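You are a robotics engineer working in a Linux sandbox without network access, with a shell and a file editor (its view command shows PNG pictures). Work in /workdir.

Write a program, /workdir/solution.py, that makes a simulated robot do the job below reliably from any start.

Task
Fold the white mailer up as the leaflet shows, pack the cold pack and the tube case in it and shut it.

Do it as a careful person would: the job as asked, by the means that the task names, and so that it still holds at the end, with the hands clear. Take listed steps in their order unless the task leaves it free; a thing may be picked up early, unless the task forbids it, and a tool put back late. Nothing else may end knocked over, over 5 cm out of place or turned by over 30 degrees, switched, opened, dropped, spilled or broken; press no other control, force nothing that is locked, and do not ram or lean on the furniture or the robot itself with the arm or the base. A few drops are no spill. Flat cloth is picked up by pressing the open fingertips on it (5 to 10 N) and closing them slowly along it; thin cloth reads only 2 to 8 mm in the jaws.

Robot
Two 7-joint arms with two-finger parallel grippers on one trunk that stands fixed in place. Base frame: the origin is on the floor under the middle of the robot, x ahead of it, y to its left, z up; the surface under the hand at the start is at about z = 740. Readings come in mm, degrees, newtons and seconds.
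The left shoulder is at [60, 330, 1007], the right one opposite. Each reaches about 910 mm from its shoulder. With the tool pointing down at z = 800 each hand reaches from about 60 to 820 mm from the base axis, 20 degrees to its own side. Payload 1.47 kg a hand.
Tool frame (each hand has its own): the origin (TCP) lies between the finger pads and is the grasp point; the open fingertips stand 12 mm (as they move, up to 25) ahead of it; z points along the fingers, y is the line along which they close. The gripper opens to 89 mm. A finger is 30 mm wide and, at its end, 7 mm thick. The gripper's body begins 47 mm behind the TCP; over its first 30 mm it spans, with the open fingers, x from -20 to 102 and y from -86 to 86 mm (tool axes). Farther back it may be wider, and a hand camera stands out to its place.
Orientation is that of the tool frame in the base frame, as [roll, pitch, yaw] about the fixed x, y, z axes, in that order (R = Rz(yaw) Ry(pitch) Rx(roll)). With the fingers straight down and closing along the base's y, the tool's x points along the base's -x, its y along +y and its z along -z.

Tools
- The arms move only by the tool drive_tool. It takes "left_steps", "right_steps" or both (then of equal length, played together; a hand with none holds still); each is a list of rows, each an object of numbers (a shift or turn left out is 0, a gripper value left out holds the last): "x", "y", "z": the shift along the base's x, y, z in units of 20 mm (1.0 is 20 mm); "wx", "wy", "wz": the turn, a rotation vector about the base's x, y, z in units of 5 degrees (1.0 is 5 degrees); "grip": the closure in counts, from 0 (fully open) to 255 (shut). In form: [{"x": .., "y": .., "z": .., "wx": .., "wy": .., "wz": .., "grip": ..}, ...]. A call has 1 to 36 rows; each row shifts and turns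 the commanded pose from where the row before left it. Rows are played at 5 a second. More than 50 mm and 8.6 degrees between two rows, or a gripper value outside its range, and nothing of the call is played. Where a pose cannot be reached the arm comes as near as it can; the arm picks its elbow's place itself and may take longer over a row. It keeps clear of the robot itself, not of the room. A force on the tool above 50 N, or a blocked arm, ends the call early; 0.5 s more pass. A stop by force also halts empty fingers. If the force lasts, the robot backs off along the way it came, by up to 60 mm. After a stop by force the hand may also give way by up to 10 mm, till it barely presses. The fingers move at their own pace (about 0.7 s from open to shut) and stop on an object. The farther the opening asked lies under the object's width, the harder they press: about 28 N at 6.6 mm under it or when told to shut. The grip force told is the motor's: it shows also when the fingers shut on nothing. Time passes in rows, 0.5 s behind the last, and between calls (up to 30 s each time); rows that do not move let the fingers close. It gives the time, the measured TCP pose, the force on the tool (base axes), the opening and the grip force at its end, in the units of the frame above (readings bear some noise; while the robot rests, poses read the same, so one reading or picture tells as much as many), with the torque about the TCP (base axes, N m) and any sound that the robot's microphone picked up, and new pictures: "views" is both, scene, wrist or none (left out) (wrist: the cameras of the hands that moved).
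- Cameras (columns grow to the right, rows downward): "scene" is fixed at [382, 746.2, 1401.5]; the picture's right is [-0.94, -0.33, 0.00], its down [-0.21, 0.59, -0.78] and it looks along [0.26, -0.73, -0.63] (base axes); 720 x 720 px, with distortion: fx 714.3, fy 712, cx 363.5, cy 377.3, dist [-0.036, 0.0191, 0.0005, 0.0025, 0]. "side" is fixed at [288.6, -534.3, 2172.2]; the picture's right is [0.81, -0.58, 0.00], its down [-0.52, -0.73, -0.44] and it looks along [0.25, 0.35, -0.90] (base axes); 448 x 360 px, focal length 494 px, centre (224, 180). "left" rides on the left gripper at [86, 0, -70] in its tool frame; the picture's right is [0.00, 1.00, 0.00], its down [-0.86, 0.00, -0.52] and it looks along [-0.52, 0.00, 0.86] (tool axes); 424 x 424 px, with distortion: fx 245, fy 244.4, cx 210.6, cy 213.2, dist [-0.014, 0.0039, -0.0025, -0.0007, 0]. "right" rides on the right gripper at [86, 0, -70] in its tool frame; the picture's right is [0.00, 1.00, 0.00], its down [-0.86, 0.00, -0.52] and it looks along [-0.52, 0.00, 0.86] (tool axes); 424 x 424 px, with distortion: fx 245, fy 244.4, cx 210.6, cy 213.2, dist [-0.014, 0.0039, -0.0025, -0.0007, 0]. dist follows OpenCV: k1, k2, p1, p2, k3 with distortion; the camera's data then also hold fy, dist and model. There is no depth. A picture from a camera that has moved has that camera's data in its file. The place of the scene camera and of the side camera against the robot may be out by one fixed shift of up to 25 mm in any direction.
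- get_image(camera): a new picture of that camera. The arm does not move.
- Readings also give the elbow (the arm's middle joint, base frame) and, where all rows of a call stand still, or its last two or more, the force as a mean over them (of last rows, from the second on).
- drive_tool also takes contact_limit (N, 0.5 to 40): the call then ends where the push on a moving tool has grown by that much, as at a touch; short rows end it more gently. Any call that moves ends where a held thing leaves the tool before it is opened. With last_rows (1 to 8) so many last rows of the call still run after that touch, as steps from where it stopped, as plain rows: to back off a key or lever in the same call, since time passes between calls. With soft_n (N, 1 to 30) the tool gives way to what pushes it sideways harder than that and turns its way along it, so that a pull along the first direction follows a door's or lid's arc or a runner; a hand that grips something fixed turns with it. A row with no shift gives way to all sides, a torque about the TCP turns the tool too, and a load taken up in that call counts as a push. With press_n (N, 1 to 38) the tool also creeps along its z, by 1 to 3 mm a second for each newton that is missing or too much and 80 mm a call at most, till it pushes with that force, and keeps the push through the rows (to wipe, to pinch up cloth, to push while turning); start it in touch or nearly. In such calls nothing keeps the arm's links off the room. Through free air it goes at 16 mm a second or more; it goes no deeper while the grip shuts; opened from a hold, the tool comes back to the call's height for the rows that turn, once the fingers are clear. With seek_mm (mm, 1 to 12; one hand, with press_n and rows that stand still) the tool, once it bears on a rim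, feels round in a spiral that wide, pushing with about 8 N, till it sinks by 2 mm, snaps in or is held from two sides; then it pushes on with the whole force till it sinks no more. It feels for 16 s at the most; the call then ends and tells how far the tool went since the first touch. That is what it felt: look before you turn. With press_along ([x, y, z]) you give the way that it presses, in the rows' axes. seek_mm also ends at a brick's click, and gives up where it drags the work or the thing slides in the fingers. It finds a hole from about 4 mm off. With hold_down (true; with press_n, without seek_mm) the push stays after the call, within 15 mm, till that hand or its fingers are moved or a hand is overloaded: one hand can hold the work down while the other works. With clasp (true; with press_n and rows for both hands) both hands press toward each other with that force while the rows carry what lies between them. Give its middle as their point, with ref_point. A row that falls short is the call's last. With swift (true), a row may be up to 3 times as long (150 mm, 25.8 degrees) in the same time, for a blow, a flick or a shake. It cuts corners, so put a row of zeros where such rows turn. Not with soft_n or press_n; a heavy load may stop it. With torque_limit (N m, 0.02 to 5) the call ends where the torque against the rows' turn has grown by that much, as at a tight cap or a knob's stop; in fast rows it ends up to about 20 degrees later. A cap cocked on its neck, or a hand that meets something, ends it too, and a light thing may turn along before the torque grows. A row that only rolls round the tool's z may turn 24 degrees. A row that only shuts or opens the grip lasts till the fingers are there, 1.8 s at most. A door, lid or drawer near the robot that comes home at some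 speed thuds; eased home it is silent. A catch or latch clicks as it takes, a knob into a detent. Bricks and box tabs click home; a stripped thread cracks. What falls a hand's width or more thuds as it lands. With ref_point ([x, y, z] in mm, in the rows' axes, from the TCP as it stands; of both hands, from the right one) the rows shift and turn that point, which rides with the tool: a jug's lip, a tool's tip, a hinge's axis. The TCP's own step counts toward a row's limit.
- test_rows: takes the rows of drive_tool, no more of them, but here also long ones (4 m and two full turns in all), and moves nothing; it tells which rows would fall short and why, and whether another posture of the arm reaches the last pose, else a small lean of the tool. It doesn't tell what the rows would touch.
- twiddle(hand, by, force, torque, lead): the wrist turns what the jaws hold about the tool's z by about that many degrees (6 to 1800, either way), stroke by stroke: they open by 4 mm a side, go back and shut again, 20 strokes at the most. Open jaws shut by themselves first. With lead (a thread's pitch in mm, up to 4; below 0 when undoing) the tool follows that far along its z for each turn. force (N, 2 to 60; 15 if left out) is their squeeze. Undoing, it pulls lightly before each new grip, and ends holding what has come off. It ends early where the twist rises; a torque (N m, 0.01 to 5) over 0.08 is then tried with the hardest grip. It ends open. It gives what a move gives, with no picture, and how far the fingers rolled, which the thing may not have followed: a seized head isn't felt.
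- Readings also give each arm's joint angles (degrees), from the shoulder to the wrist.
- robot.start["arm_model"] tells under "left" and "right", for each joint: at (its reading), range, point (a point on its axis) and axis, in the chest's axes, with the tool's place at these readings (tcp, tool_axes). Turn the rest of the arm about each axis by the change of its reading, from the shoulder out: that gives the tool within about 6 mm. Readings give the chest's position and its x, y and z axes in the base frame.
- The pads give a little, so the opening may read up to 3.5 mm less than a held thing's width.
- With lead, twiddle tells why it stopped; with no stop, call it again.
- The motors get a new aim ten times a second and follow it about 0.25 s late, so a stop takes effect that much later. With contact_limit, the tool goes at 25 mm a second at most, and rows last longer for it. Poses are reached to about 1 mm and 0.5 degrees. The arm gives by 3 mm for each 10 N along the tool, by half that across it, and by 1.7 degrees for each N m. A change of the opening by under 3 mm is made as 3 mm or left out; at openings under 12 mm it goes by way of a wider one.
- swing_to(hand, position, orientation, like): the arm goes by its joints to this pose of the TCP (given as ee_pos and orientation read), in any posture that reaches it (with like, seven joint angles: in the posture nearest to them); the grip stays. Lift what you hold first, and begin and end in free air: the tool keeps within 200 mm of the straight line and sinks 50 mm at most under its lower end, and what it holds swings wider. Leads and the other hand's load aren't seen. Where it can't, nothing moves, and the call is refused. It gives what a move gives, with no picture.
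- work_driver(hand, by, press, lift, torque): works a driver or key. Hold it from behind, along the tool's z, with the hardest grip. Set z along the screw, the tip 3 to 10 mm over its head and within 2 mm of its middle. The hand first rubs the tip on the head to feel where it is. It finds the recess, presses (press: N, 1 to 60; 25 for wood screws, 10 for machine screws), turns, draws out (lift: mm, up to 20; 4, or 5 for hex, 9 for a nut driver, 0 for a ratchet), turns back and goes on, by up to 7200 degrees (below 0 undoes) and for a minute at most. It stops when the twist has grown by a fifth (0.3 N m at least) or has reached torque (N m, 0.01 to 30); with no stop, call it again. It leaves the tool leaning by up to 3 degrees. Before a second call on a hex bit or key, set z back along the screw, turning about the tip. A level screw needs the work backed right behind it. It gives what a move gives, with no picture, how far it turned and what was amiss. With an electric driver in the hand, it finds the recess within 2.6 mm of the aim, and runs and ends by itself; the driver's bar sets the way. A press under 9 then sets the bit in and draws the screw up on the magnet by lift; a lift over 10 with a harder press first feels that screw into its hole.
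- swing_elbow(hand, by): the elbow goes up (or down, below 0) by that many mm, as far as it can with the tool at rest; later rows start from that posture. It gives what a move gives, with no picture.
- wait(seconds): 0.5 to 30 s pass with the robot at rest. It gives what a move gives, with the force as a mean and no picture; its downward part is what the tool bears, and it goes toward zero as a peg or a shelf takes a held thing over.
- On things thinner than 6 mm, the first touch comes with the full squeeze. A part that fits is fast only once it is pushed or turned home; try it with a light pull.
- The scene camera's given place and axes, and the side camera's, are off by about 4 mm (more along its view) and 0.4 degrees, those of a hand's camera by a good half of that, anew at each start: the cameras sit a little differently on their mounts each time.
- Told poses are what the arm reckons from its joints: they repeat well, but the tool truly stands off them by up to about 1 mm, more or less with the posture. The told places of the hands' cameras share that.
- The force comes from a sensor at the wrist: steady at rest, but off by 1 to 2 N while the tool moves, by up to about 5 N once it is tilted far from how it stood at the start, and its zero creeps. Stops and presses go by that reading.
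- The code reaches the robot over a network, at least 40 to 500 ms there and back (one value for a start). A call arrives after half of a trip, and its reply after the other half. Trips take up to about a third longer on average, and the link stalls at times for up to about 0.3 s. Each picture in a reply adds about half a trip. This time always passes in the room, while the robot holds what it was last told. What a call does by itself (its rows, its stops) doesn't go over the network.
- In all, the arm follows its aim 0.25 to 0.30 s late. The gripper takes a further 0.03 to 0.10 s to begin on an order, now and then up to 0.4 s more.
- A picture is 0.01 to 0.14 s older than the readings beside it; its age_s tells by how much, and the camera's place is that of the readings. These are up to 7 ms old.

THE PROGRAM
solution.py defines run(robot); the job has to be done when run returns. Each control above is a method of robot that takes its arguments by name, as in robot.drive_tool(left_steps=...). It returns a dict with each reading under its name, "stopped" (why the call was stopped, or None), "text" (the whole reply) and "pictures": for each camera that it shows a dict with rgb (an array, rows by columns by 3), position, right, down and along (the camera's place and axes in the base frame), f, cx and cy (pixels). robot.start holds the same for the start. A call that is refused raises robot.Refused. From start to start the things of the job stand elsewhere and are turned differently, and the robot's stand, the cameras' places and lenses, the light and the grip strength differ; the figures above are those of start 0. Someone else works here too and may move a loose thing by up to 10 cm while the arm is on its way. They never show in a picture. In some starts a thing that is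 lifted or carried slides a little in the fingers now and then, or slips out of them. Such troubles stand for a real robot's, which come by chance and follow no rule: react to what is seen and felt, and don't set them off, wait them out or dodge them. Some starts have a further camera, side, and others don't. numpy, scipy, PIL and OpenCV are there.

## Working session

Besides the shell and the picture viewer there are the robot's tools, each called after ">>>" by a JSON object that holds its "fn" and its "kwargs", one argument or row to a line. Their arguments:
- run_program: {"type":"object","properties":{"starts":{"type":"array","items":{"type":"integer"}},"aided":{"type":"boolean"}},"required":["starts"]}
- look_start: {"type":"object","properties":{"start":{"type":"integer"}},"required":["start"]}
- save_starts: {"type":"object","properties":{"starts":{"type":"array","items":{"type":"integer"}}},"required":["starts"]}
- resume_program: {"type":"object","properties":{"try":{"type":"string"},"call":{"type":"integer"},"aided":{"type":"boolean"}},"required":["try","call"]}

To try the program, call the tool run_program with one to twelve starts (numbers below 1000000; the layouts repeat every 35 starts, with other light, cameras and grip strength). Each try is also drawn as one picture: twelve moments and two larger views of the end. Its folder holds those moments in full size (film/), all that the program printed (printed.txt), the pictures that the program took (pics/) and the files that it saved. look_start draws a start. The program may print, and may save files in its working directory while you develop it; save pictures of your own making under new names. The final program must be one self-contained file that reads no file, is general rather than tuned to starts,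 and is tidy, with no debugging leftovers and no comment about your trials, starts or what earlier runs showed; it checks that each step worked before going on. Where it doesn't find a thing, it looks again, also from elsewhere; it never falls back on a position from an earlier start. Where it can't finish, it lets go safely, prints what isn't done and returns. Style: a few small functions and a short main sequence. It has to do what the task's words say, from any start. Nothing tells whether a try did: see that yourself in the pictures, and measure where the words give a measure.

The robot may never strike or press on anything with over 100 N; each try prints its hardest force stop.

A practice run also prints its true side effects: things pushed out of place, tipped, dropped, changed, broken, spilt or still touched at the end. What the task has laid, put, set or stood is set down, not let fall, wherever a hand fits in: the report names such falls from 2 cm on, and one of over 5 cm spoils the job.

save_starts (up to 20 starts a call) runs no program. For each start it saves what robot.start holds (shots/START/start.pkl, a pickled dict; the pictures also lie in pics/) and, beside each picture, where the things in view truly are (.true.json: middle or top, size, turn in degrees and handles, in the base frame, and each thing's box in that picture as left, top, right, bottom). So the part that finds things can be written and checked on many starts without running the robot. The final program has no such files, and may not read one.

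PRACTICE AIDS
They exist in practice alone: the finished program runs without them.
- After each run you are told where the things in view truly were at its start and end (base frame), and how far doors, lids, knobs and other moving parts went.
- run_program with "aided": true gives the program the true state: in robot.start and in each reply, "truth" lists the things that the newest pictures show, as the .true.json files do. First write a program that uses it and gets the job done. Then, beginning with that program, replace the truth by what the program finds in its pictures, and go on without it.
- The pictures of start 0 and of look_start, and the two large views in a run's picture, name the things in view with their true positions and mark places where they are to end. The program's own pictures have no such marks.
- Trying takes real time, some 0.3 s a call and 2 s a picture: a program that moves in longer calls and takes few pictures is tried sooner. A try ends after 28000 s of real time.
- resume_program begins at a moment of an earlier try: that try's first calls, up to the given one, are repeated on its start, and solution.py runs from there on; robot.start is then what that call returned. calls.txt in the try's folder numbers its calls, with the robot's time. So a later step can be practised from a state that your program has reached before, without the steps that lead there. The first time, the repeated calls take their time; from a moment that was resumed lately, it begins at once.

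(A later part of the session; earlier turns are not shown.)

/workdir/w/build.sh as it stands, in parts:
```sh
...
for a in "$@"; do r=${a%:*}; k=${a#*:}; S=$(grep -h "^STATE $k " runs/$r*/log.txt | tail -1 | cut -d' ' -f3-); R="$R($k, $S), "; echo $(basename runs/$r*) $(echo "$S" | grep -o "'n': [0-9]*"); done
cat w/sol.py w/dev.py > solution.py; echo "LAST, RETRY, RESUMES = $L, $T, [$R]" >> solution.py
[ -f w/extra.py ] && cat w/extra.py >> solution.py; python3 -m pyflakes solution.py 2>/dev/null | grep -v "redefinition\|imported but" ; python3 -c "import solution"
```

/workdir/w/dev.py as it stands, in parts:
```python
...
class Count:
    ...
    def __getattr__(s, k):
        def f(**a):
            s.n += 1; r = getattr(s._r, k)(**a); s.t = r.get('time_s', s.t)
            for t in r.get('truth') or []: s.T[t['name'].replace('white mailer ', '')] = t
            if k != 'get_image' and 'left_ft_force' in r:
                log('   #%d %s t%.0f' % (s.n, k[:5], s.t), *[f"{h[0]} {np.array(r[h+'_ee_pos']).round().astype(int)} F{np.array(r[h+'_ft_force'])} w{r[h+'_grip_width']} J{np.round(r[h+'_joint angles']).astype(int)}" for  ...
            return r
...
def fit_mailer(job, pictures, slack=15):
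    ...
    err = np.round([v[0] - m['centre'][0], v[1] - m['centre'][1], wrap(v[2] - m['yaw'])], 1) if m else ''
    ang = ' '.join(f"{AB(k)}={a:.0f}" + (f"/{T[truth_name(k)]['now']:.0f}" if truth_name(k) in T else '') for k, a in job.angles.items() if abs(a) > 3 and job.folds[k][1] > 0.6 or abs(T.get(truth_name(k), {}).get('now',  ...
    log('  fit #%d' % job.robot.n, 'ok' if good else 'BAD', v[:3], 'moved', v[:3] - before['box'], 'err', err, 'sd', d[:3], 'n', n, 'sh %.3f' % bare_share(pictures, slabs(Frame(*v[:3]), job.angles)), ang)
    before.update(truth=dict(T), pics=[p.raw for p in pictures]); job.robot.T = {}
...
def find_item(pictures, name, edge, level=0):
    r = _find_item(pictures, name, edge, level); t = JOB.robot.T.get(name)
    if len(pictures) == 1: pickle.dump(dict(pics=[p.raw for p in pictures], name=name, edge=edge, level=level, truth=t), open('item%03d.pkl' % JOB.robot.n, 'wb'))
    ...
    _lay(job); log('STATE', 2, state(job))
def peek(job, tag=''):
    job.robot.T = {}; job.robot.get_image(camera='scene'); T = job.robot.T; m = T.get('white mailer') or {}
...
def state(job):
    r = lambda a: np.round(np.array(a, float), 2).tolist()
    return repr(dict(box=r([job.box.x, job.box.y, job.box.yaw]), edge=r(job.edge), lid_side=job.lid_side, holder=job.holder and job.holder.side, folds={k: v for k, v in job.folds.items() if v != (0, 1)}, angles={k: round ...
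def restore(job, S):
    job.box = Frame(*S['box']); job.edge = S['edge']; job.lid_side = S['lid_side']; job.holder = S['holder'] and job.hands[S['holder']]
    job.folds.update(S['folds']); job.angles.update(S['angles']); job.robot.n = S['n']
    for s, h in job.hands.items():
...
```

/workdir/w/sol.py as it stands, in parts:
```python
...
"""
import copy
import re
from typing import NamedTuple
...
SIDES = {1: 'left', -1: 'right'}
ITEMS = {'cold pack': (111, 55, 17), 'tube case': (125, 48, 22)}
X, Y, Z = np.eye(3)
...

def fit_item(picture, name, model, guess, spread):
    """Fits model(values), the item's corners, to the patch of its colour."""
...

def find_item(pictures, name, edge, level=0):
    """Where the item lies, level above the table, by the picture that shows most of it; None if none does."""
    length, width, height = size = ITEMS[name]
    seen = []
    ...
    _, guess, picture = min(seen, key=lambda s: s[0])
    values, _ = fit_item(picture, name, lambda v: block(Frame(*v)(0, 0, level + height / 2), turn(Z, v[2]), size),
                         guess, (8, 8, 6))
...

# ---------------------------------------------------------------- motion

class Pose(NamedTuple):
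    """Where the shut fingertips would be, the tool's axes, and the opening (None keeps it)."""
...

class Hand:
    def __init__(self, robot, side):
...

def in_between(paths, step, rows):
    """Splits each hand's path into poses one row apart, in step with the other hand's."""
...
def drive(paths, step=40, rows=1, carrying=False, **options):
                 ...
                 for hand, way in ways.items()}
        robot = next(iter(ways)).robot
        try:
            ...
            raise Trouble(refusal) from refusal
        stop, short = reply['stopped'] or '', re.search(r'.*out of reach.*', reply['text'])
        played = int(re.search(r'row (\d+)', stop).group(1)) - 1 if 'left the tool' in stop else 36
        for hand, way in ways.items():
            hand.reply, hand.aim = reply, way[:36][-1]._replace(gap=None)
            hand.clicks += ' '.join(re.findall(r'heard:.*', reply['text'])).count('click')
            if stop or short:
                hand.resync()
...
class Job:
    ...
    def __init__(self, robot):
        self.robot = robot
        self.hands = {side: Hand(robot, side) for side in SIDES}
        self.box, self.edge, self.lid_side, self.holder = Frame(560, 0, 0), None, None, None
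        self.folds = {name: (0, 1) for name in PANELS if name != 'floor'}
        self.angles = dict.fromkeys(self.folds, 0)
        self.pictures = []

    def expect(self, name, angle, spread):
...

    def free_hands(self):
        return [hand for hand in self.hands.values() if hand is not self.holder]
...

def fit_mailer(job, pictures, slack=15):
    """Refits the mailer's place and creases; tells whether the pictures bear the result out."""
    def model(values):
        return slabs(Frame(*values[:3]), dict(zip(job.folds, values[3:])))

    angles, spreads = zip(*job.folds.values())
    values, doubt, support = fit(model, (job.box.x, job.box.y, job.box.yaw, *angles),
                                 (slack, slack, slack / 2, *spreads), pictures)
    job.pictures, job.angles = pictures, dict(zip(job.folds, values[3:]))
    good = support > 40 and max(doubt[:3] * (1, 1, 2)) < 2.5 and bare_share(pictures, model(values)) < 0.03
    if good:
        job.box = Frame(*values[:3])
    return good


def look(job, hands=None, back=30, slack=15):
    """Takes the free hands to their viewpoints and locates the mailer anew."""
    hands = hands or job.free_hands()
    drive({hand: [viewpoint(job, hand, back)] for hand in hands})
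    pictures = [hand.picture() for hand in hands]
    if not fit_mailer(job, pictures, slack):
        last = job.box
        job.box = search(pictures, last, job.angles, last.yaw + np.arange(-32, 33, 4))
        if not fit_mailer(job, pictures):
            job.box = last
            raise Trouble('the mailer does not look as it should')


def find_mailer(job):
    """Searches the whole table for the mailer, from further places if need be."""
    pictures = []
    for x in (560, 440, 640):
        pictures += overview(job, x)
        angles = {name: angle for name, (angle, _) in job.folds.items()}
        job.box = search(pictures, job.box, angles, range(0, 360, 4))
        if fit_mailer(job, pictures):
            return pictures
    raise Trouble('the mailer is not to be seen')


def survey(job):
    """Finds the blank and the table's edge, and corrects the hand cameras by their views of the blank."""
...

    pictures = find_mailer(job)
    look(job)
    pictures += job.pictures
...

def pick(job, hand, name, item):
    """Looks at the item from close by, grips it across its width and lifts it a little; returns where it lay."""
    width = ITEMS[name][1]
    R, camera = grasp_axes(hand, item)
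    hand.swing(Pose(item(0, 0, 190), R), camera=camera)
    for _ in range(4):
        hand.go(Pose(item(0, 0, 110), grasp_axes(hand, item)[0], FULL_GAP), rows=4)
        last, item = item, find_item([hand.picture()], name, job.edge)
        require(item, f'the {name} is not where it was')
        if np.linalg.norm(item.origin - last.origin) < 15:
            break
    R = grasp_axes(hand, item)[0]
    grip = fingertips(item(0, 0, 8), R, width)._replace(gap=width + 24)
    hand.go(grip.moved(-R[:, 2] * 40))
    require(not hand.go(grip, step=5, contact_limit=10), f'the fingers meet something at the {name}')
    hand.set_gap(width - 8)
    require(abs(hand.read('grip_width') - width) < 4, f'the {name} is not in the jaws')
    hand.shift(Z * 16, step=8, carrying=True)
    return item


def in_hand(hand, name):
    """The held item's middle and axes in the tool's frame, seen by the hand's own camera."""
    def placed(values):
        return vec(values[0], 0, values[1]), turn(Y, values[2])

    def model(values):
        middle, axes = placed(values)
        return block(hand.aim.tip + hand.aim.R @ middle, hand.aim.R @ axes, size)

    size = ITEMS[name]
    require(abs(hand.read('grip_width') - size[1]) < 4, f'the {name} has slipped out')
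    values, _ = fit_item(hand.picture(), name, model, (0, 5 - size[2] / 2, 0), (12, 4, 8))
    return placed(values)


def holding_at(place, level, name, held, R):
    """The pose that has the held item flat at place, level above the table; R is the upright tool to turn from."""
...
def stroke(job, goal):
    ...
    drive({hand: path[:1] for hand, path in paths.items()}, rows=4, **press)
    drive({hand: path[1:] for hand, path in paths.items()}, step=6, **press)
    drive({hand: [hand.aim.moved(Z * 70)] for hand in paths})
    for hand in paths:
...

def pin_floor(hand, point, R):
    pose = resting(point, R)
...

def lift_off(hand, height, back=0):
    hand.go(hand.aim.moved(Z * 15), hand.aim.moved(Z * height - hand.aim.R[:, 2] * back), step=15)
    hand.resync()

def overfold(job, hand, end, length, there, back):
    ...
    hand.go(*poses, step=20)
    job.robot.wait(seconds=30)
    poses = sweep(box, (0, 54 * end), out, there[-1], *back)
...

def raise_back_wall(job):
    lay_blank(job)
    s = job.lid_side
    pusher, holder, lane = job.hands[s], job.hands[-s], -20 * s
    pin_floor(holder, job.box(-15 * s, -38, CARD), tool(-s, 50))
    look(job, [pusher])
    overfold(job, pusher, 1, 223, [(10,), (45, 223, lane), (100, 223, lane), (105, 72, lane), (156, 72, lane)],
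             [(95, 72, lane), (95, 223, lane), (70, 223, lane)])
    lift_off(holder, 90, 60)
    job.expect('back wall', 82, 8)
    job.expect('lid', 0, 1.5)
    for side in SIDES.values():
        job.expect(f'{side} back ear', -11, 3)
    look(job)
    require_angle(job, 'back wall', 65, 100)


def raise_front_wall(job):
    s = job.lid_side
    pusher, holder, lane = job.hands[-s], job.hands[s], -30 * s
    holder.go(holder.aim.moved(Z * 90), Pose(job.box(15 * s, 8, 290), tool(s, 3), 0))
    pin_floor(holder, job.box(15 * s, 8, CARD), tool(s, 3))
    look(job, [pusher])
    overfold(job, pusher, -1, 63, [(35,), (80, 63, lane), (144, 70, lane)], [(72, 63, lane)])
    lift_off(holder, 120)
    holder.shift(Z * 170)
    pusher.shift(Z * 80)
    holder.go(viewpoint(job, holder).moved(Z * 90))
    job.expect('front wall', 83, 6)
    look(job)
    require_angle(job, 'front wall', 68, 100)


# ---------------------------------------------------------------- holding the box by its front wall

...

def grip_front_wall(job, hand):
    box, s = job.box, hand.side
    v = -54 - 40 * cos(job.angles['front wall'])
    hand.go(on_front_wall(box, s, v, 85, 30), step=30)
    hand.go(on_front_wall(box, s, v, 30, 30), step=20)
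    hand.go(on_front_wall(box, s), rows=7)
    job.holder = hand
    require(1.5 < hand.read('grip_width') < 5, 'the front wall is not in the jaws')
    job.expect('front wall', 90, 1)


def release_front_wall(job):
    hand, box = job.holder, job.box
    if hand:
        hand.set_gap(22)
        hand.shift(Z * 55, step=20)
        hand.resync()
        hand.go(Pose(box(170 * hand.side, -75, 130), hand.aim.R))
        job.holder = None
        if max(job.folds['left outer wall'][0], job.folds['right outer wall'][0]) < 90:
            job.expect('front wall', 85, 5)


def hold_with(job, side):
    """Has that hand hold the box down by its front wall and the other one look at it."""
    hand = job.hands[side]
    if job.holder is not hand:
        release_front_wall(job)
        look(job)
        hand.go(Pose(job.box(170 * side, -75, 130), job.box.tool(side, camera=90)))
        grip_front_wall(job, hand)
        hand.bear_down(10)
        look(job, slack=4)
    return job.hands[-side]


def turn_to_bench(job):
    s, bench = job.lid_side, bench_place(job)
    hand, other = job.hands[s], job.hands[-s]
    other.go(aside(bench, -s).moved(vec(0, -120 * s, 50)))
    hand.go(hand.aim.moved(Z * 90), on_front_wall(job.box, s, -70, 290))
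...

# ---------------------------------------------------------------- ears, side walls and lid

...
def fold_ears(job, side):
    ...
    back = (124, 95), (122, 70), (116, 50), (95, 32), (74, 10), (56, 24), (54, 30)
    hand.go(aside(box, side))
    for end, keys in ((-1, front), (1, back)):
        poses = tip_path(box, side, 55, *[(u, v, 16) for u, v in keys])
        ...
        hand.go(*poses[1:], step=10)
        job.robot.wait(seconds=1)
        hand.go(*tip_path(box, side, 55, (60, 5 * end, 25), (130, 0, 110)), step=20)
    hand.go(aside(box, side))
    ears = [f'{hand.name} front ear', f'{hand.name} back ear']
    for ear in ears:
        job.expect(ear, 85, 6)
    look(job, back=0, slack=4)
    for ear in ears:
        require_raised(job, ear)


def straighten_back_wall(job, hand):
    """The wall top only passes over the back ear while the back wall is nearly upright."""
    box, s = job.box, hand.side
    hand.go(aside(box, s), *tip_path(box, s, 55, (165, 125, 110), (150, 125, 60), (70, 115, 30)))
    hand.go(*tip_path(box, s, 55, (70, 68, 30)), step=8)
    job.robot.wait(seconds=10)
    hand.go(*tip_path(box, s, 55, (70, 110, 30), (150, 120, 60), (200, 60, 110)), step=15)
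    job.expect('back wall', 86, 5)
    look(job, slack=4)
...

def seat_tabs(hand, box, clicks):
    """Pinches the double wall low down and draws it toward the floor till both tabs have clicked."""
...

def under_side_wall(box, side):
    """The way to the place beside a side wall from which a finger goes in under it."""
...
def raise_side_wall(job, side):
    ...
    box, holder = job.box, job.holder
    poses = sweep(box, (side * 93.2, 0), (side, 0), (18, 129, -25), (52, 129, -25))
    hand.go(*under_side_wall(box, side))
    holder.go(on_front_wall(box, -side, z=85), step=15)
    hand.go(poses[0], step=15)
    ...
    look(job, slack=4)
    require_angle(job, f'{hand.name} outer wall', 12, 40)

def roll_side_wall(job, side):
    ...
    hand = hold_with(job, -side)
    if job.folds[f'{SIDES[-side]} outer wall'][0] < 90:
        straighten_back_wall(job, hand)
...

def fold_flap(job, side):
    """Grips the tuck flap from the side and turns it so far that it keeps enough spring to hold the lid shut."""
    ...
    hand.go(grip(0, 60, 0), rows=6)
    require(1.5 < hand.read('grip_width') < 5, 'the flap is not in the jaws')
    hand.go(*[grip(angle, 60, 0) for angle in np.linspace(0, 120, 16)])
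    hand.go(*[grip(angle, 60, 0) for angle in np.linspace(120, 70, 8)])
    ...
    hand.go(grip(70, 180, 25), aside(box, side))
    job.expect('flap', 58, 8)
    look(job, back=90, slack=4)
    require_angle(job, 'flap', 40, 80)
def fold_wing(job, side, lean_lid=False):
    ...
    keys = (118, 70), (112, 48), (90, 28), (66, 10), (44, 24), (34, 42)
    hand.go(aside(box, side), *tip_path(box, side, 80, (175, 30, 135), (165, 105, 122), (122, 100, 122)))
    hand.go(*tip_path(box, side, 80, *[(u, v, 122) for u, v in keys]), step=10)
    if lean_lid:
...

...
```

```bash
cd /workdir && mv w/extra.py w/extra_pinch.py; ls runs/05*/hand*.pkl runs/05*/item*.pkl; cat > w/vi.py <<'E'
import sys, pickle; sys.path.insert(0,'/workdir/w')
import numpy as np, cv2, sol as S, vf
np.set_printoptions(precision=1, suppress=True)
out=[]
for f in sys.argv[1:]:
    d,pics=vf.load(f); t=d['truth']; n=d['name']; size=S.ITEMS[n]; p=pics[0]
    im=cv2.resize(np.array(d['pics'][0][1]['rgb'])[...,::-1],None,fx=1.2,fy=1.2,interpolation=cv2.INTER_CUBIC)
    if t:
        c=S.block(S.vec(*t['centre'])+S.Z*.5*(n=='cold pack'),S.turn(S.Z,t['yaw']),size)
        h=cv2.convexHull(((p.project(c)+.5)*1.2-.5).astype(np.float32)); cv2.polylines(im,[np.round(h*16).astype(np.int32)],True,(0,0,255),1,cv2.LINE_AA,4)
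        print(f,t['centre'],t['yaw'],t.get('size'))
    out.append(im)
while len(out)%3: out.append(out[0]*0)
cv2.imwrite('/workdir/w/m.png',np.vstack([np.hstack(out[i:i+3]) for i in range(0,len(out),3)]))
E
python3 w/vi.py runs/051_start3/item0*.pkl runs/051_start3/hand*.pkl runs/053_start4/item0*.pkl runs/053_start4/hand*.pkl
```

```text
runs/051_start3/hand017.pkl
runs/051_start3/item011.pkl
runs/051_start3/item021.pkl
runs/053_start4/hand017.pkl
runs/053_start4/item011.pkl
runs/053_start4/item021.pkl
runs/056_start3/item247.pkl
runs/051_start3/item011.pkl [663.0, 307.0, 748.0] -65.0 [111.0, 55.0, 17.0]
runs/051_start3/item021.pkl [650.0, 353.0, 748.0] -65.0 [111.0, 55.0, 17.0]
runs/051_start3/hand017.pkl [652.0, 349.0, 764.0] -65.0 [111.0, 55.0, 17.0]
runs/053_start4/item011.pkl [483.0, -349.0, 751.0] -6.0 [125.0, 48.0, 22.0]
runs/053_start4/item021.pkl [488.0, -465.0, 751.0] -7.0 [125.0, 48.0, 22.0]
runs/053_start4/hand017.pkl [487.0, -465.0, 767.0] -7.0 [125.0, 48.0, 22.0]
```

View /workdir/w/m.png

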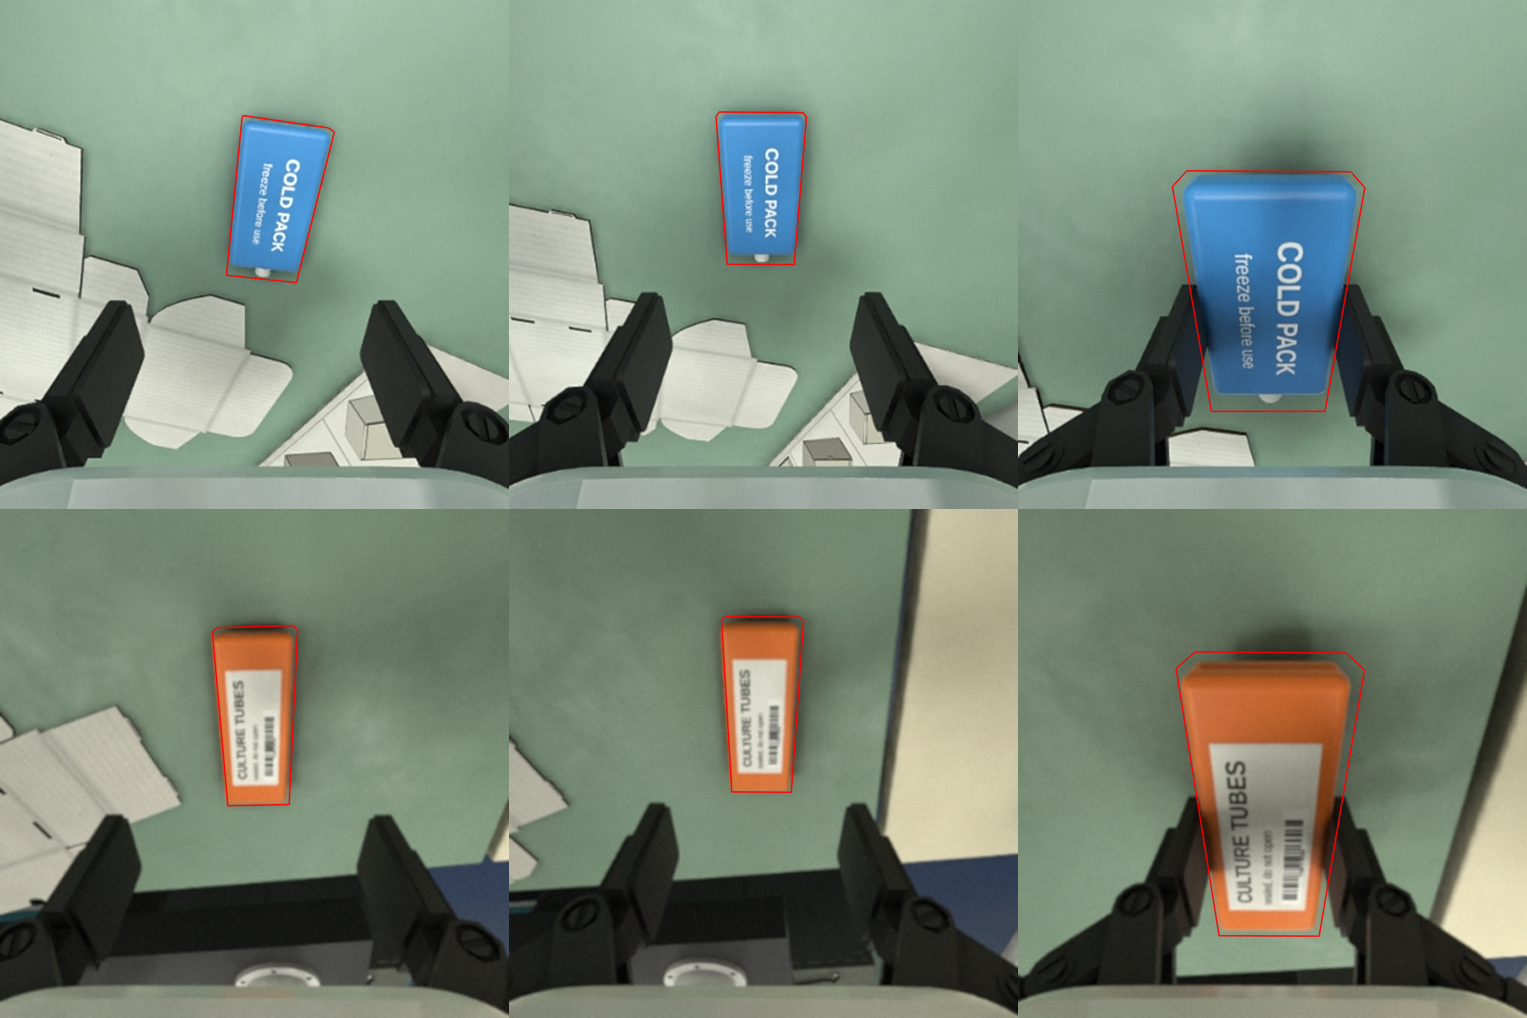

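```bash
cd /workdir && cat > w/t7.py <<'E'
import sys, glob; sys.path.insert(0,'/workdir/w')
import numpy as np, sol as S, vf
np.set_printoptions(precision=1, suppress=True)
for shrink in ((2,2,3),(3,2.5,4),(3,3,5)):
  print(shrink)
  for f in sorted(glob.glob('runs/*/hand*.pkl')):
    d,pics=vf.load(f); t=d['truth']; n=d['name']; tip,R,_=d['aim']
    size=S.vec(*{'cold pack':(104,55,17),'tube case':(125,48,22)}[n]); seen=size-shrink
    model=lambda v:S.block(tip+R@S.vec(v[0],0,v[1]),R@S.turn(S.Y,v[2]),seen)
    v,q=S.fit_item(pics[0],n,model,(0,-size[2]/2+3,0),(12,4,8))
    print('  ',f[5:],n,v,'true',(S.vec(*t['centre'])-tip)@R,t['tilt'],round(q,2), 'lean %.0f'%np.degrees(np.arccos(-R[2,2])))
E
python3 w/t7.py
```

```text
(2, 2, 3)
   051_start3/hand017.pkl cold pack [ 3.2  0.9 -1. ] true [ 0.9  0.4 -2.9] 0 0.63 lean 0
   053_start4/hand017.pkl tube case [ 1.4 -3.8  1.3] true [ 3.1  0.7 -4.8] 0 0.65 lean 0
(3, 2.5, 4)
   051_start3/hand017.pkl cold pack [ 4.2 -0.5 -1.2] true [ 0.9  0.4 -2.9] 0 0.62 lean 0
   053_start4/hand017.pkl tube case [ 2.4 -5.2  1.4] true [ 3.1  0.7 -4.8] 0 0.66 lean 0
(3, 3, 5)
   051_start3/hand017.pkl cold pack [ 4.6 -1.6 -0.8] true [ 0.9  0.4 -2.9] 0 0.64 lean 0
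   053_start4/hand017.pkl tube case [ 2.8 -6.4  1.8] true [ 3.1  0.7 -4.8] 0 0.66 lean 0
```

```bash
cd /workdir && cp w/sol.py w/sol_v1.py && python3 - <<'E'
s=open('w/sol.py').read()
def rep(a,b,n=1):
    global s
    assert s.count(a)>=1,(a,s.count(a))
    s=s.replace(a,b)
def between(a,b,new):
    global s
    i=s.index(a); j=s.index(b,i); s=s[:i]+new+s[j:]
rep("ITEMS = {'cold pack': (111, 55, 17), 'tube case': (125, 48, 22)}","ITEMS = {'cold pack': (104, 55, 17), 'tube case': (125, 48, 22)}\nROUNDING = (3, 2.8, 4.5)")
between("def fit_item(picture","def find_item(",'''def fit_item(picture, name, placed, guess, spread):
    """Fits the item to the patch of its colour; placed(values) gives its middle and its axes."""
    def model(values):
        return [block(*placed(values), vec(*ITEMS[name]) - ROUNDING)]

    near = cv2.dilate(picture.cover(model(guess)), np.ones((41, 41)))
    patch = cv2.morphologyEx(picture.colours[name] * near, cv2.MORPH_OPEN, np.ones((2, 2)), anchor=(0, 0))
    patch = picture.colours[name] * cv2.dilate(patch, np.ones((3, 3)))
    require(patch.sum() > 30, f'the {name} is not where it should be')
    mask = np.zeros(patch.shape, np.float32)
    paint(mask, np.argwhere(patch)[:, ::-1])
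    picture = copy.copy(picture)
    picture.ground = picture.ground * 0 + 1 - cv2.GaussianBlur(mask, (0, 0), 0.7)
    return fit(model, guess, spread, [picture], (20, 12, 6, 4))[0]


''')
rep("length, width, height = size = ITEMS[name]","length, width, height = ITEMS[name]")
between("    values, _ = fit_item(picture, name, lambda v: block","\n\n# ---------------------------------------------------------------- motion",'''    return Frame(*fit_item(picture, name, lambda v: (vec(v[0], v[1], TABLE + level + height / 2), turn(Z, v[2])),
                           guess, (8, 8, 6)))
''')
between("class Hand:","def in_between",'''class Link:
    """The robot, its latest readings and the count of the clicks it has heard."""

    def __init__(self, robot):
        self.robot, self.readings, self.clicks = robot, dict(robot.start), 0

    def call(self, control, **arguments):
        try:
            reply = getattr(self.robot, control)(**arguments)
        except self.robot.Refused as refusal:
            raise Trouble(refusal) from refusal
        self.readings.update(reply)
        self.clicks += ' '.join(re.findall(r'heard:.*', reply['text'])).count('click')
        return reply


class Hand:
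    def __init__(self, link, side):
        self.link, self.side, self.name = link, side, SIDES[side]
        self.shoulder = vec(60, 330 * side, TABLE)
        self.camera_error = np.zeros(6)
        self.resync()

    def read(self, what):
        return np.array(self.link.readings[f'{self.name}_{what}'], float)

    def grips(self, width):
        return max(width - 4, 1) < self.read('grip_width') < width + 2.5 and self.read('grasp_force') > 8

    def resync(self):
        """Takes the measured pose as the commanded one."""
        R = Rotation.from_euler('xyz', self.read('orientation'), degrees=True).as_matrix()
        self.aim = Pose(self.read('ee_pos') + R[:, 2] * TIP, R)

    def go(self, *poses, **options):
        return drive({self: poses}, **options)

    def shift(self, by, **options):
        return self.go(self.aim.moved(by), **options)

    def set_gap(self, gap):
        self.go(self.aim._replace(gap=gap), rows=5)

    def bear_down(self, force):
        self.go(self.aim, rows=5, press_n=force, hold_down=True, press_along=[0, 0, -1])

    def swing(self, pose, lean=0, camera=0):
        """Goes to pose in a posture with the elbow up and the wrist far from its stops."""
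        like = vec(-20 * self.side, 20, 0, 110, lean * self.side, 60, camera * self.side)
        try:
            reply = self.link.call(
                'swing_to', hand=self.name, position=(pose.tip - pose.R[:, 2] * TIP).tolist(), like=like.tolist(),
                orientation=Rotation.from_matrix(pose.R).as_euler('xyz', degrees=True).tolist())
        except Trouble:
            self.go(pose)
            return
        self.resync()
        require(not reply['stopped'], reply['stopped'])
        self.aim = pose._replace(gap=None)

    def reaching(self, point, R):
        """R, leaned toward the shoulder by as much as it takes to reach point."""
        away = (point - self.shoulder) * (1, 1, 0)
        far = np.linalg.norm(away)
        return turn(np.cross(away / far, Z), np.clip((far - 705) / 4.4, 0, 35)) @ R

    def picture(self):
        return Picture(self.name, self.link.call('get_image', camera=self.name)['pictures'][self.name], self.camera_error)


''')
between("        robot = next(iter(ways)).robot","        stop, short","        reply = next(iter(ways)).link.call('drive_tool', **steps, **options)\n")
rep("""            hand.reply, hand.aim = reply, way[:36][-1]._replace(gap=None)
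            hand.clicks += ' '.join(re.findall(r'heard:.*', reply['text'])).count('click')
""","            hand.aim = way[:36][-1]._replace(gap=None)\n")
rep("""        self.robot = robot
        self.hands = {side: Hand(robot, side) for side in SIDES}
""","""        self.link = Link(robot)
        self.hands = {side: Hand(self.link, side) for side in SIDES}
""")
rep("        self.pictures = []\n","        self.pictures, self.rolled = [], set()\n")
rep('''    def free_hands(self):''','''    def wait(self, seconds):
        self.link.call('wait', seconds=seconds)

    def free_hands(self):''')
rep("job.robot.wait(seconds=30)","job.wait(30)"); rep("job.robot.wait(seconds=1)","job.wait(1)"); rep("job.robot.wait(seconds=10)","job.wait(10)")
# fit / find
between("def fit_mailer(","def survey(",'''def fit_mailer(job, pictures, slack=15):
    """Refits the mailer's place and creases; returns how well the pictures bear the result out, 0 if they do not."""
    def model(values):
        return slabs(Frame(*values[:3]), dict(zip(job.folds, values[3:])))

    angles, spreads = zip(*job.folds.values())
    values, doubt, support = fit(model, (job.box.x, job.box.y, job.box.yaw, *angles),
                                 (slack, slack, slack / 2, *spreads), pictures)
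    job.pictures = pictures
    if support < 35 or max(doubt[:3] * (1, 1, 2)) > 2.5 or bare_share(pictures, model(values)) > 0.03:
        return 0
    job.box, job.angles = Frame(*values[:3]), dict(zip(job.folds, values[3:]))
    return support


def search_mailer(job, pictures, span):
    """Like fit_mailer, for a mailer that may lie anywhere and be turned by up to span."""
    last = job.box
    job.box = search(pictures, last, {name: angle for name, (angle, _) in job.folds.items()},
                     last.yaw + np.arange(-span, span, 4))
    support = fit_mailer(job, pictures)
    if not support:
        job.box = last
    return support


def look(job, hands=None, back=30, slack=15):
    """Takes the free hands to their viewpoints and locates the mailer anew; returns how far it has moved."""
    hands, last = hands or job.free_hands(), job.box
    drive({hand: [viewpoint(job, hand, back)] for hand in hands})
    pictures = [hand.picture() for hand in hands]
    require(fit_mailer(job, pictures, slack) or search_mailer(job, pictures, 48), 'the mailer does not look as it should')
    return np.linalg.norm(job.box.origin - last.origin) + 1.5 * abs(wrap(job.box.yaw - last.yaw))


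def find_mailer(job, before):
    """Searches the whole table, from further places if need be; the creases are anywhere from before to expected."""
    expected, pictures = job.folds, []
    bent = [name for name in expected if abs(expected[name][0] - before[name][0]) > 10]
    for x in (560, 440, 640):
        pictures += overview(job, x)
        found = []
        for share in np.linspace(0, 1, 5 if bent else 1):
            job.folds = {**expected, **{n: (before[n][0] + share * (expected[n][0] - before[n][0]), 10) for n in bent}}
            found.append((search_mailer(job, pictures, 180), job.box, job.angles))
        support, job.box, job.angles = max(found, key=lambda f: f[0])
        if support:
            job.folds.update({name: (job.angles[name], 10) for name in bent})
            return pictures
    raise Trouble('the mailer is not to be seen')


''')
rep("    pictures = find_mailer(job)\n","    pictures = find_mailer(job, job.folds)\n")
# items
between("def pick(","def holding_at(",'''def pick(job, hand, name, item):
    """Looks at the item from close by, grips it across its width and lifts it a little; returns where it lay."""
    width = ITEMS[name][1]
    R, camera = grasp_axes(hand, item)
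    hand.swing(Pose(item(0, 0, 190), R), camera=camera)
    for _ in range(4):
        hand.go(Pose(item(0, 0, 110), grasp_axes(hand, item)[0], FULL_GAP), rows=4)
        last, item = item, find_item([hand.picture()], name, job.edge)
        require(item, f'the {name} is not where it was')
        if np.linalg.norm(item.origin - last.origin) < 15:
            break
    R = grasp_axes(hand, item)[0]
    grip = fingertips(item(0, 0, 8), R, width)._replace(gap=width + 24)
    hand.go(grip.moved(-R[:, 2] * 40))
    require(not hand.go(grip, step=5, contact_limit=10), f'the fingers meet something at the {name}')
    hand.set_gap(width - 8)
    require(hand.grips(width), f'the {name} is not in the jaws')
    hand.shift(Z * 16, step=8, carrying=True)
    return item


def in_hand(hand, name):
    """The held item's middle and axes in the tool's frame, seen by the hand's own camera."""
    def held(values):
        return vec(values[0], 0, values[1]), turn(Y, values[2])

    def placed(values):
        middle, axes = held(values)
        return hand.aim.tip + hand.aim.R @ middle, hand.aim.R @ axes

    picture = hand.picture()
    require(hand.grips(ITEMS[name][1]), f'the {name} has slipped out')
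    return held(fit_item(picture, name, placed, (0, 5 - ITEMS[name][2] / 2, 0), (12, 4, 8)))


''')
rep("    drive({hand: path[1:] for hand, path in paths.items()}, step=6, **press)\n","    drive({hand: path[1:] for hand, path in paths.items()}, step=6, contact_limit=25, **press)\n")
between("def pin_floor(","def lift_off(",'''def pin_floor(job, hand, u, v, lean):
    """Holds the blank down with a fingertip and has the other hand see that it lies where it did."""
    pose = resting(job.box(u, v, CARD), tool(hand.side, lean))
    hand.go(pose.moved(Z * 90), pose.moved(Z * 10))
    hand.go(pose, step=5)
    hand.bear_down(20)
    require(look(job, [job.hands[-hand.side]]) < 10, 'the blank has been moved')


''')
between("def raise_back_wall(","# ---------------------------------------------------------------- holding the box",'''def raise_back_wall(job):
    lay_blank(job)
    s = job.lid_side
    pusher, holder, lane = job.hands[s], job.hands[-s], -20 * s
    pin_floor(job, holder, -15 * s, -38, 50)
    job.expect('back wall', 82, 8)
    job.expect('lid', 0, 1.5)
    for side in SIDES.values():
        job.expect(f'{side} back ear', -9, 4)
    overfold(job, pusher, 1, 223, [(10,), (45, 223, lane), (100, 223, lane), (105, 72, lane), (156, 72, lane)],
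             [(95, 72, lane), (95, 223, lane), (70, 223, lane)])
    lift_off(holder, 90, 60)
    look(job)
    require_angle(job, 'back wall', 74, 100)


def raise_front_wall(job):
    s = job.lid_side
    pusher, holder, lane = job.hands[-s], job.hands[s], -30 * s
    holder.go(holder.aim.moved(Z * 90), Pose(job.box(15 * s, 8, 290), tool(s, 3), 0))
    pin_floor(job, holder, 15 * s, 8, 3)
    job.expect('front wall', 83, 6)
    overfold(job, pusher, -1, 63, [(35,), (80, 63, lane), (144, 70, lane)], [(72, 63, lane)])
    lift_off(holder, 290)
    pusher.shift(Z * 80)
    holder.go(viewpoint(job, holder).moved(Z * 90))
    look(job)
    require_angle(job, 'front wall', 72, 100)


''')
rep('''    hand.go(hand.aim.moved(Z * 15), hand.aim.moved(Z * height - hand.aim.R[:, 2] * back), step=15)
''','''    hand.go(hand.aim.moved(Z * 15), hand.aim.moved(Z * height - hand.aim.R[:, 2] * back), step=25)
''')
between("def grip_front_wall(","# ---------------------------------------------------------------- ears, side",'''def grip_front_wall(job, hand):
    box, s = job.box, hand.side
    v = -54 - 40 * cos(job.angles['front wall'])
    hand.go(on_front_wall(box, s, v, 80, 30), step=30)
    require(not hand.go(on_front_wall(box, s, v, 30, 30), step=10, contact_limit=10), 'the fingers meet the mailer')
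    hand.go(on_front_wall(box, s), rows=7)
    require(hand.grips(CARD), 'the front wall is not in the jaws')
    job.holder = hand
    job.expect('front wall', 90, 1)


def release_front_wall(job):
    hand, box = job.holder, job.box
    if hand:
        hand.set_gap(22)
        hand.shift(Z * 55, step=20)
        hand.resync()
        hand.go(Pose(box(170 * hand.side, -75, 130), hand.aim.R))
        forget_hold(job)


def forget_hold(job):
    if job.holder and not job.rolled:
        job.expect('front wall', 85, 5)
    job.holder = None


def hold_with(job, side):
    """Has that hand hold the box down by its front wall; returns the other one."""
    hand = job.hands[side]
    if job.holder is not hand or not hand.grips(CARD):
        release_front_wall(job)
        look(job)
        if not on_bench(job):
            turn_to_bench(job)
            return hold_with(job, side)
        hand.go(Pose(job.box(170 * side, -75, 130), job.box.tool(side, camera=90)))
        grip_front_wall(job, hand)
        hand.bear_down(10)
        require(look(job, slack=4) < 15, 'the mailer has been moved')
    return job.hands[-side]


def on_bench(job):
    bench = bench_place(job)
    return np.linalg.norm(job.box.origin - bench.origin) < 35 and abs(wrap(job.box.yaw - bench.yaw)) < 12


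def turn_to_bench(job):
    """Carries the box by its front wall, just clear of the table."""
    s, bench = 1 if cos(job.box.yaw) > 0 else -1, bench_place(job)
    hand, other = job.hands[s], job.hands[-s]
    other.go(aside(bench, -s).moved(vec(0, -120 * s, 50)))
    hand.go(hand.aim.moved(Z * (TABLE + 290 - hand.aim.tip[2])), on_front_wall(job.box, s, -70, 290))
    hand.go(on_front_wall(job.box, s, -70, 130))
    grip_front_wall(job, hand)
    way = job.box.toward(bench, int(abs(wrap(bench.yaw - job.box.yaw)) / 5) + 2)
    hand.go(*[on_front_wall(frame, s, z=36) for frame in way], on_front_wall(bench, s), step=20, carrying=True)
    hand.bear_down(10)
    job.box = bench
    look(job, slack=8)
    require(on_bench(job), 'the mailer has not come along')


''')
between("    hand.go(aside(box, side))\n    for end, keys","def straighten_back_wall",'''    ears = [f'{hand.name} front ear', f'{hand.name} back ear']
    hand.go(aside(box, side))
    for ear, end, keys, rest in zip(ears, (-1, 1), (front, back), (83, 93)):
        poses = tip_path(box, side, 55, *[(u, v, 16) for u, v in keys])
        job.expect(ear, rest, 5)
        hand.go(*tip_path(box, side, 55, (135, keys[0][1] + 8 * end, 100)), poses[0])
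        hand.go(*poses[1:], step=10)
        job.wait(1)
        hand.go(*tip_path(box, side, 55, (60, 5 * end, 25), (130, 0, 110)), step=20)
    hand.go(aside(box, side))
    look(job, back=0, slack=4)
    for ear in ears:
        require_raised(job, ear)


''')
rep("""    look(job, slack=4)


def over_side_wall""","""    look(job, slack=4)
    require_angle(job, 'back wall', 82, 96)


def over_side_wall""")
between("def seat_tabs(","def under_side_wall",'''def seat_tabs(hand, box):
    """Pinches the double wall low down and draws it toward the floor till both tabs have clicked."""
    pinch = (62, 22, 90, 34), (72, 20, 90, 24), (79, 21, 90, 17), (85, 24, 90, 10)
    seated = hand.link.clicks + 2
    for _ in range(3):
        hand.go(*[over_side_wall(box, hand.side, *key) for key in pinch], step=6, rows=3)
        hand.set_gap(0)
        for _ in range(6):
            if hand.link.clicks < seated:
                hand.shift(-4 * Z, rows=3)
        hand.set_gap(35)
        if hand.link.clicks >= seated:
            return True
    return False


''')
between("    holder.go(on_front_wall(box, -side, z=85), step=15)","    look(job, slack=4)\n    require_angle(job, f'{hand.name} outer wall'",'''    holder.shift(Z * 55, step=15, carrying=True)
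    hand.go(poses[0], step=15)
    require(holder.grips(CARD), 'the mailer has slipped out')
    holder.shift(-Z * 55, step=15, carrying=True)
    holder.bear_down(10)
    job.expect(f'{hand.name} outer wall', 19, 6)
    job.expect(f'{hand.name} wall top', 2, 2)
    job.expect(f'{hand.name} inner wall', 2, 2)
    hand.go(*poses, *poses[::-1], *under_side_wall(box, side)[::-1], step=20)
''')
rep("(18, 129, -25), (52, 129, -25))","(18, 129, -25), (56, 129, -25))")
rep("require_angle(job, f'{hand.name} outer wall', 12, 40)","require_angle(job, f'{hand.name} outer wall', 11, 40)")
between("    if job.folds[f'{SIDES[-side]} outer wall'][0] < 90:","def fold_flap",'''    if not job.rolled:
        straighten_back_wall(job, hand)
    box = job.box
    for part, angle in (('outer wall', 90), ('wall top', 80), ('inner wall', 99), ('front ear', 90), ('back ear', 90)):
        job.expect(f'{hand.name} {part}', angle, 0.5)
    hand.go(*under_side_wall(box, side))
    hand.go(*sweep(box, (side * 93.2, 0), (side, 0), (18, 129, -25), (60, 129, -20), (90, 125, -5)), step=20)
    over = (73, 91, 60, 20), (56, 81, 68, 48), (53, 68, 72, 48), (53, 50, 78, 45), (54, 34, 85, 43)
    hand.go(*[over_side_wall(box, side, *key) for key in over], step=6, rows=3)
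    seated = seat_tabs(hand, box)
    hand.shift(Z * 100)
    hand.go(aside(box, side))
    require(seated, f'the {hand.name} tabs have not clicked')
    job.rolled.add(side)
    job.expect('back wall', 89, 1)
    look(job, slack=4)


''')
rep("""    require(1.5 < hand.read('grip_width') < 5, 'the flap is not in the jaws')
""","""    require(hand.grips(CARD), 'the flap is not in the jaws')
    job.expect('flap', 55, 8)
""")
rep("    job.expect('flap', 58, 8)\n","")
rep("""    hand.go(aside(box, side), *tip_path(box, side, 80, (175, 30, 135)""","""    job.expect(f'{hand.name} wing', 94, 6)
    hand.go(aside(box, side), *tip_path(box, side, 80, (175, 30, 135)""")
rep("""    job.expect(f'{hand.name} wing', 94, 6)
    hand.go(aside(box, side))
""","""    hand.go(aside(box, side))
""")
rep("""        hand.go(*tip_path(box, side, 80, *map(leaning, (12, 24, 36, 48, 58, 68, 74, 74, 74, 56, 38, 20))))
        job.expect('lid', -28, 8)
""","""        job.expect('lid', -30, 8)
        hand.go(*tip_path(box, side, 80, *map(leaning, (12, 24, 36, 48, 58, 68, 74, 74, 74, 56, 38, 20))))
""")
between("def pack(","def on_lid(",'''def look_inside(job, hand, name, level):
    """Where the item lies in the box, or None."""
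    look(job)
    hand.go(Pose(job.box(0, -70, 210), job.box.tool(hand.side, camera=90), FULL_GAP))
    item = find_item([hand.picture()], name, job.edge, level)
    hand.go(viewpoint(job, hand))
    return item if item and (np.abs(job.box.local(item.origin)[:2]) < (80, 50)).all() else None


def put_in(job, hand, name, level):
    """Carries the item low over the table to the front wall, over that, and down on what lies there up to level."""
    def way(*points):
        return [holding_at(box(u * hand.side, v, 0), z, name, held, R) for u, v, z in points]

    pick(job, hand, name, spot_item(job, name, job.pictures))
    box, R, held = job.box, job.box.tool(hand.side, camera=90), in_hand(hand, name)
    hand.go(*way((210, -108, 16), (90, -108, 16)), step=25, carrying=True)
    look(job, [job.hands[-hand.side]])
    box, R, held = job.box, job.box.tool(hand.side, camera=90), in_hand(hand, name)
    hand.go(*way((0, -108, 16), (0, -95, 80), (0, -4, 80), (0, -3, 45)), step=25, carrying=True)
    if hand.go(*way((0, -3, level)), step=4, contact_limit=3, carrying=True):
        hand.shift(Z * 2)
    hand.set_gap(ITEMS[name][1] + 4)
    hand.go(Pose(box(0, -4, 85), R), Pose(box(0, -50, 95), R), Pose(box(170 * hand.side, -65, 130), R), step=20)


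def pack(job, name, side, level):
    hand = job.hands[side]
    release_front_wall(job)
    item = look_inside(job, hand, name, level)
    if not item:
        put_in(job, hand, name, level)
        item = look_inside(job, hand, name, level)
    require(item, f'the {name} is not in the box')
    u, v, _ = job.box.local(block(item.origin, item.R, ITEMS[name])).T
    require(np.abs(u).max() < 80 and v.min() > -48, f'the {name} lies where the lid has to go')


''')
rep("""    holder.bear_down(16)
""","""    holder.bear_down(16)
    job.expect('lid', 90, 6)
    job.expect('flap', 90, 2)
""")
rep("""    job.expect('lid', 90, 10)
    job.expect('flap', 90, 3)
""","")
between("def let_go(","def steps(",'''def let_go(job):
    """Sets down what is held, opens the hands and draws them back from whatever they touch."""
    forget_hold(job)
    job.wait(0.5)
    for hand in job.hands.values():
        with contextlib.suppress(Trouble):
            if any(hand.grips(width) for _, width, _ in ITEMS.values()):
                hand.shift(Z * (TABLE - hand.aim.tip[2]), step=5, contact_limit=6)
            hand.set_gap(min(hand.read('grip_width') + 10, FULL_GAP))
            hand.shift(-hand.aim.R[:, 2] * 70, step=15)
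            hand.resync()
            hand.shift(Z * max(0, TABLE + 260 - hand.aim.tip[2]))


def attempt(job, step, *args):
    """Does a step; after trouble it lets go, finds the mailer again and starts the step over."""
    for tries_left in (3, 2, 1, 0):
        before = dict(job.folds)
        try:
            return step(job, *args)
        except Trouble as trouble:
            print(f'{step.__name__}: {trouble}')
            let_go(job)
            require(tries_left, step.__name__.replace('_', ' '))
            find_mailer(job, before)


''')
rep("import copy\n","import contextlib\nimport copy\n")
open('w/sol.py','w').write(s)

d=open('w/dev.py').read()
d=d.replace("job.robot","job.link.robot").replace("JOB.robot","JOB.link.robot")
d=d.replace("""for k, a in job.angles.items() if abs(a) > 3""","""for k, a in zip(job.folds, v[3:]) if abs(a) > 3""").replace("slabs(Frame(*v[:3]), job.angles)","slabs(Frame(*v[:3]), dict(zip(job.folds, v[3:])))")
d=d.replace("w{r[h+'_grip_width']} J","w{r[h+'_grip_width']} g{r[h+'_grasp_force']:.0f} J")
d=d.replace("lid_side=job.lid_side,","lid_side=job.lid_side, rolled=list(job.rolled),").replace("job.folds.update(S['folds']);","job.rolled = set(S.get('rolled', [s for s, n in SIDES.items() if S['folds'].get(n + ' outer wall', [0])[0] == 90])); job.folds.update(S['folds']);")
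d=d.replace("    before.update(truth=dict(T), pics=[p.raw for p in pictures]); job.link.robot.T = {}\n","    before.update(truth=dict(T), pics=[p.raw for p in pictures]); job.link.robot.stale = True\n")
d=d.replace("            for t in r.get('truth') or []:","            if getattr(s, '__dict__').get('stale') and k == 'get_image': s.T = {}; s.stale = False\n            for t in r.get('truth') or []:")
d=d.replace("def peek(job","_let_go = let_go\ndef let_go(job):\n    log('TROUBLE', repr(sys.exc_info()[1])[:200]); _let_go(job)\ndef peek(job")
open('w/dev.py','w').write(d)
E
w/build.sh 20 True 056_start3:14
```

```text
056_start3 'n': 238
```

>>> {"fn": "resume_program", "kwargs": {
  "try": "056_start3",
  "call": 238,
  "aided": true
}}

```text
start 3: the program ran to its end; ended at 782 s after 77 calls; force stops 0; side effects: none; picture: runs/058_start3/film.png
truly, at the start (base frame, mm): white mailer middle [531.0, 42.0, 741.0], turned -79.0 degrees; cold pack middle [663.0, 307.0, 748.0], turned -65.0 degrees; white mailer inside top [535.0, 43.0, 743.0], turned -79.0 degrees; tube case middle [711.0, -303.0, 751.0], turned -125.0 degrees
truly, at the end (base frame, mm): white mailer middle [503.0, -1.0, 741.0], turned 90.0 degrees; cold pack middle [508.0, -5.0, 751.0], turned -90.0 degrees; tube case middle [506.0, 1.0, 771.0], turned -89.0 degrees; white mailer right wall top middle [502.0, 89.0, 805.0], turned to 80.2 degrees (shut 90.0, open 0.0); white mailer left wall top middle [503.0, -92.0, 805.0], turned to 81.0 degrees (shut 90.0, open 0.0); white mailer right outer wall middle [502.0, 92.0, 773.0], turned to 89.6 degrees (shut 90.0, open 0.0); white mailer left outer wall middle [503.0, -95.0, 773.0], turned to 89.6 degrees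 (shut 90.0, open 0.0); white mailer right lid wing middle [501.0, 80.0, 779.0], turned to 92.2 degrees (shut 90.0, open 0.0); white mailer left lid wing middle [502.0, -83.0, 779.0], turned to 90.5 degrees (shut 90.0, open 0.0); white mailer right inner wall middle [502.0, 85.0, 775.0], turned to 99.0 degrees (shut 90.0, open 0.0); white mailer left inner wall middle [503.0, -88.0, 775.0], turned to 98.3 degrees (shut 90.0, open 0.0); white mailer right front ear middle [533.0, 89.0, 772.0], turned to 89.5 degrees (shut 90.0, open 0.0); white mailer lid middle [502.0, -1.0, 802.0], turned to 91.3 degrees (shut 90.0, open 0.0); white mailer back wall middle [449.0, -2.0, 773.0], turned to 91.2 degrees (shut 90.0, open 0.0); white mailer tuck flap middle [554.0, -1.0, 772.0], turned to 88.3 degrees (shut 90.0, open 0.0); white mailer front wall middle [557.0, -1.0, 773.0], turned to 89.2 degrees (shut 90.0, open 0.0)
truly, parts that move: white mailer right wall top turns from 90 (shut) to 0 (open) degrees: 98.8 at the start, 69.3 to 98.8 on the way, 80.2 at the end; white mailer right inner wall turns from 90 (shut) to 0 (open) degrees: 36.6 at the start, 36.6 to 110.8 on the way, 99 at the end; white mailer right outer wall turns from 90 (shut) to 0 (open) degrees: 90.3 at the start, 89.5 to 90.4 on the way, 89.6 at the end; white mailer right front ear turns from 90 (shut) to 0 (open) degrees: 89.9 at the start, 89.5 to 90 on the way, 89.5 at the end; white mailer front wall turns from 90 (shut) to 0 (open) degrees: 90.2 at the start, 89.1 to 90.5 on the way, 89.2 at the end; white mailer right back ear turns from 90 (shut) to 0 (open) degrees: 92.9 at the start, 89.4 to 92.9 on the way, 89.5 at the end; white mailer left front ear turns from 90 (shut) to 0 (open) degrees: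 83.1 at the start, 83.1 to 90 on the way, 89.5 at the end; white mailer right lid wing turns from 90 (shut) to 0 (open) degrees: 1 at the start, 0.9 to 172 on the way, 92.2 at the end
done; calls 315
```

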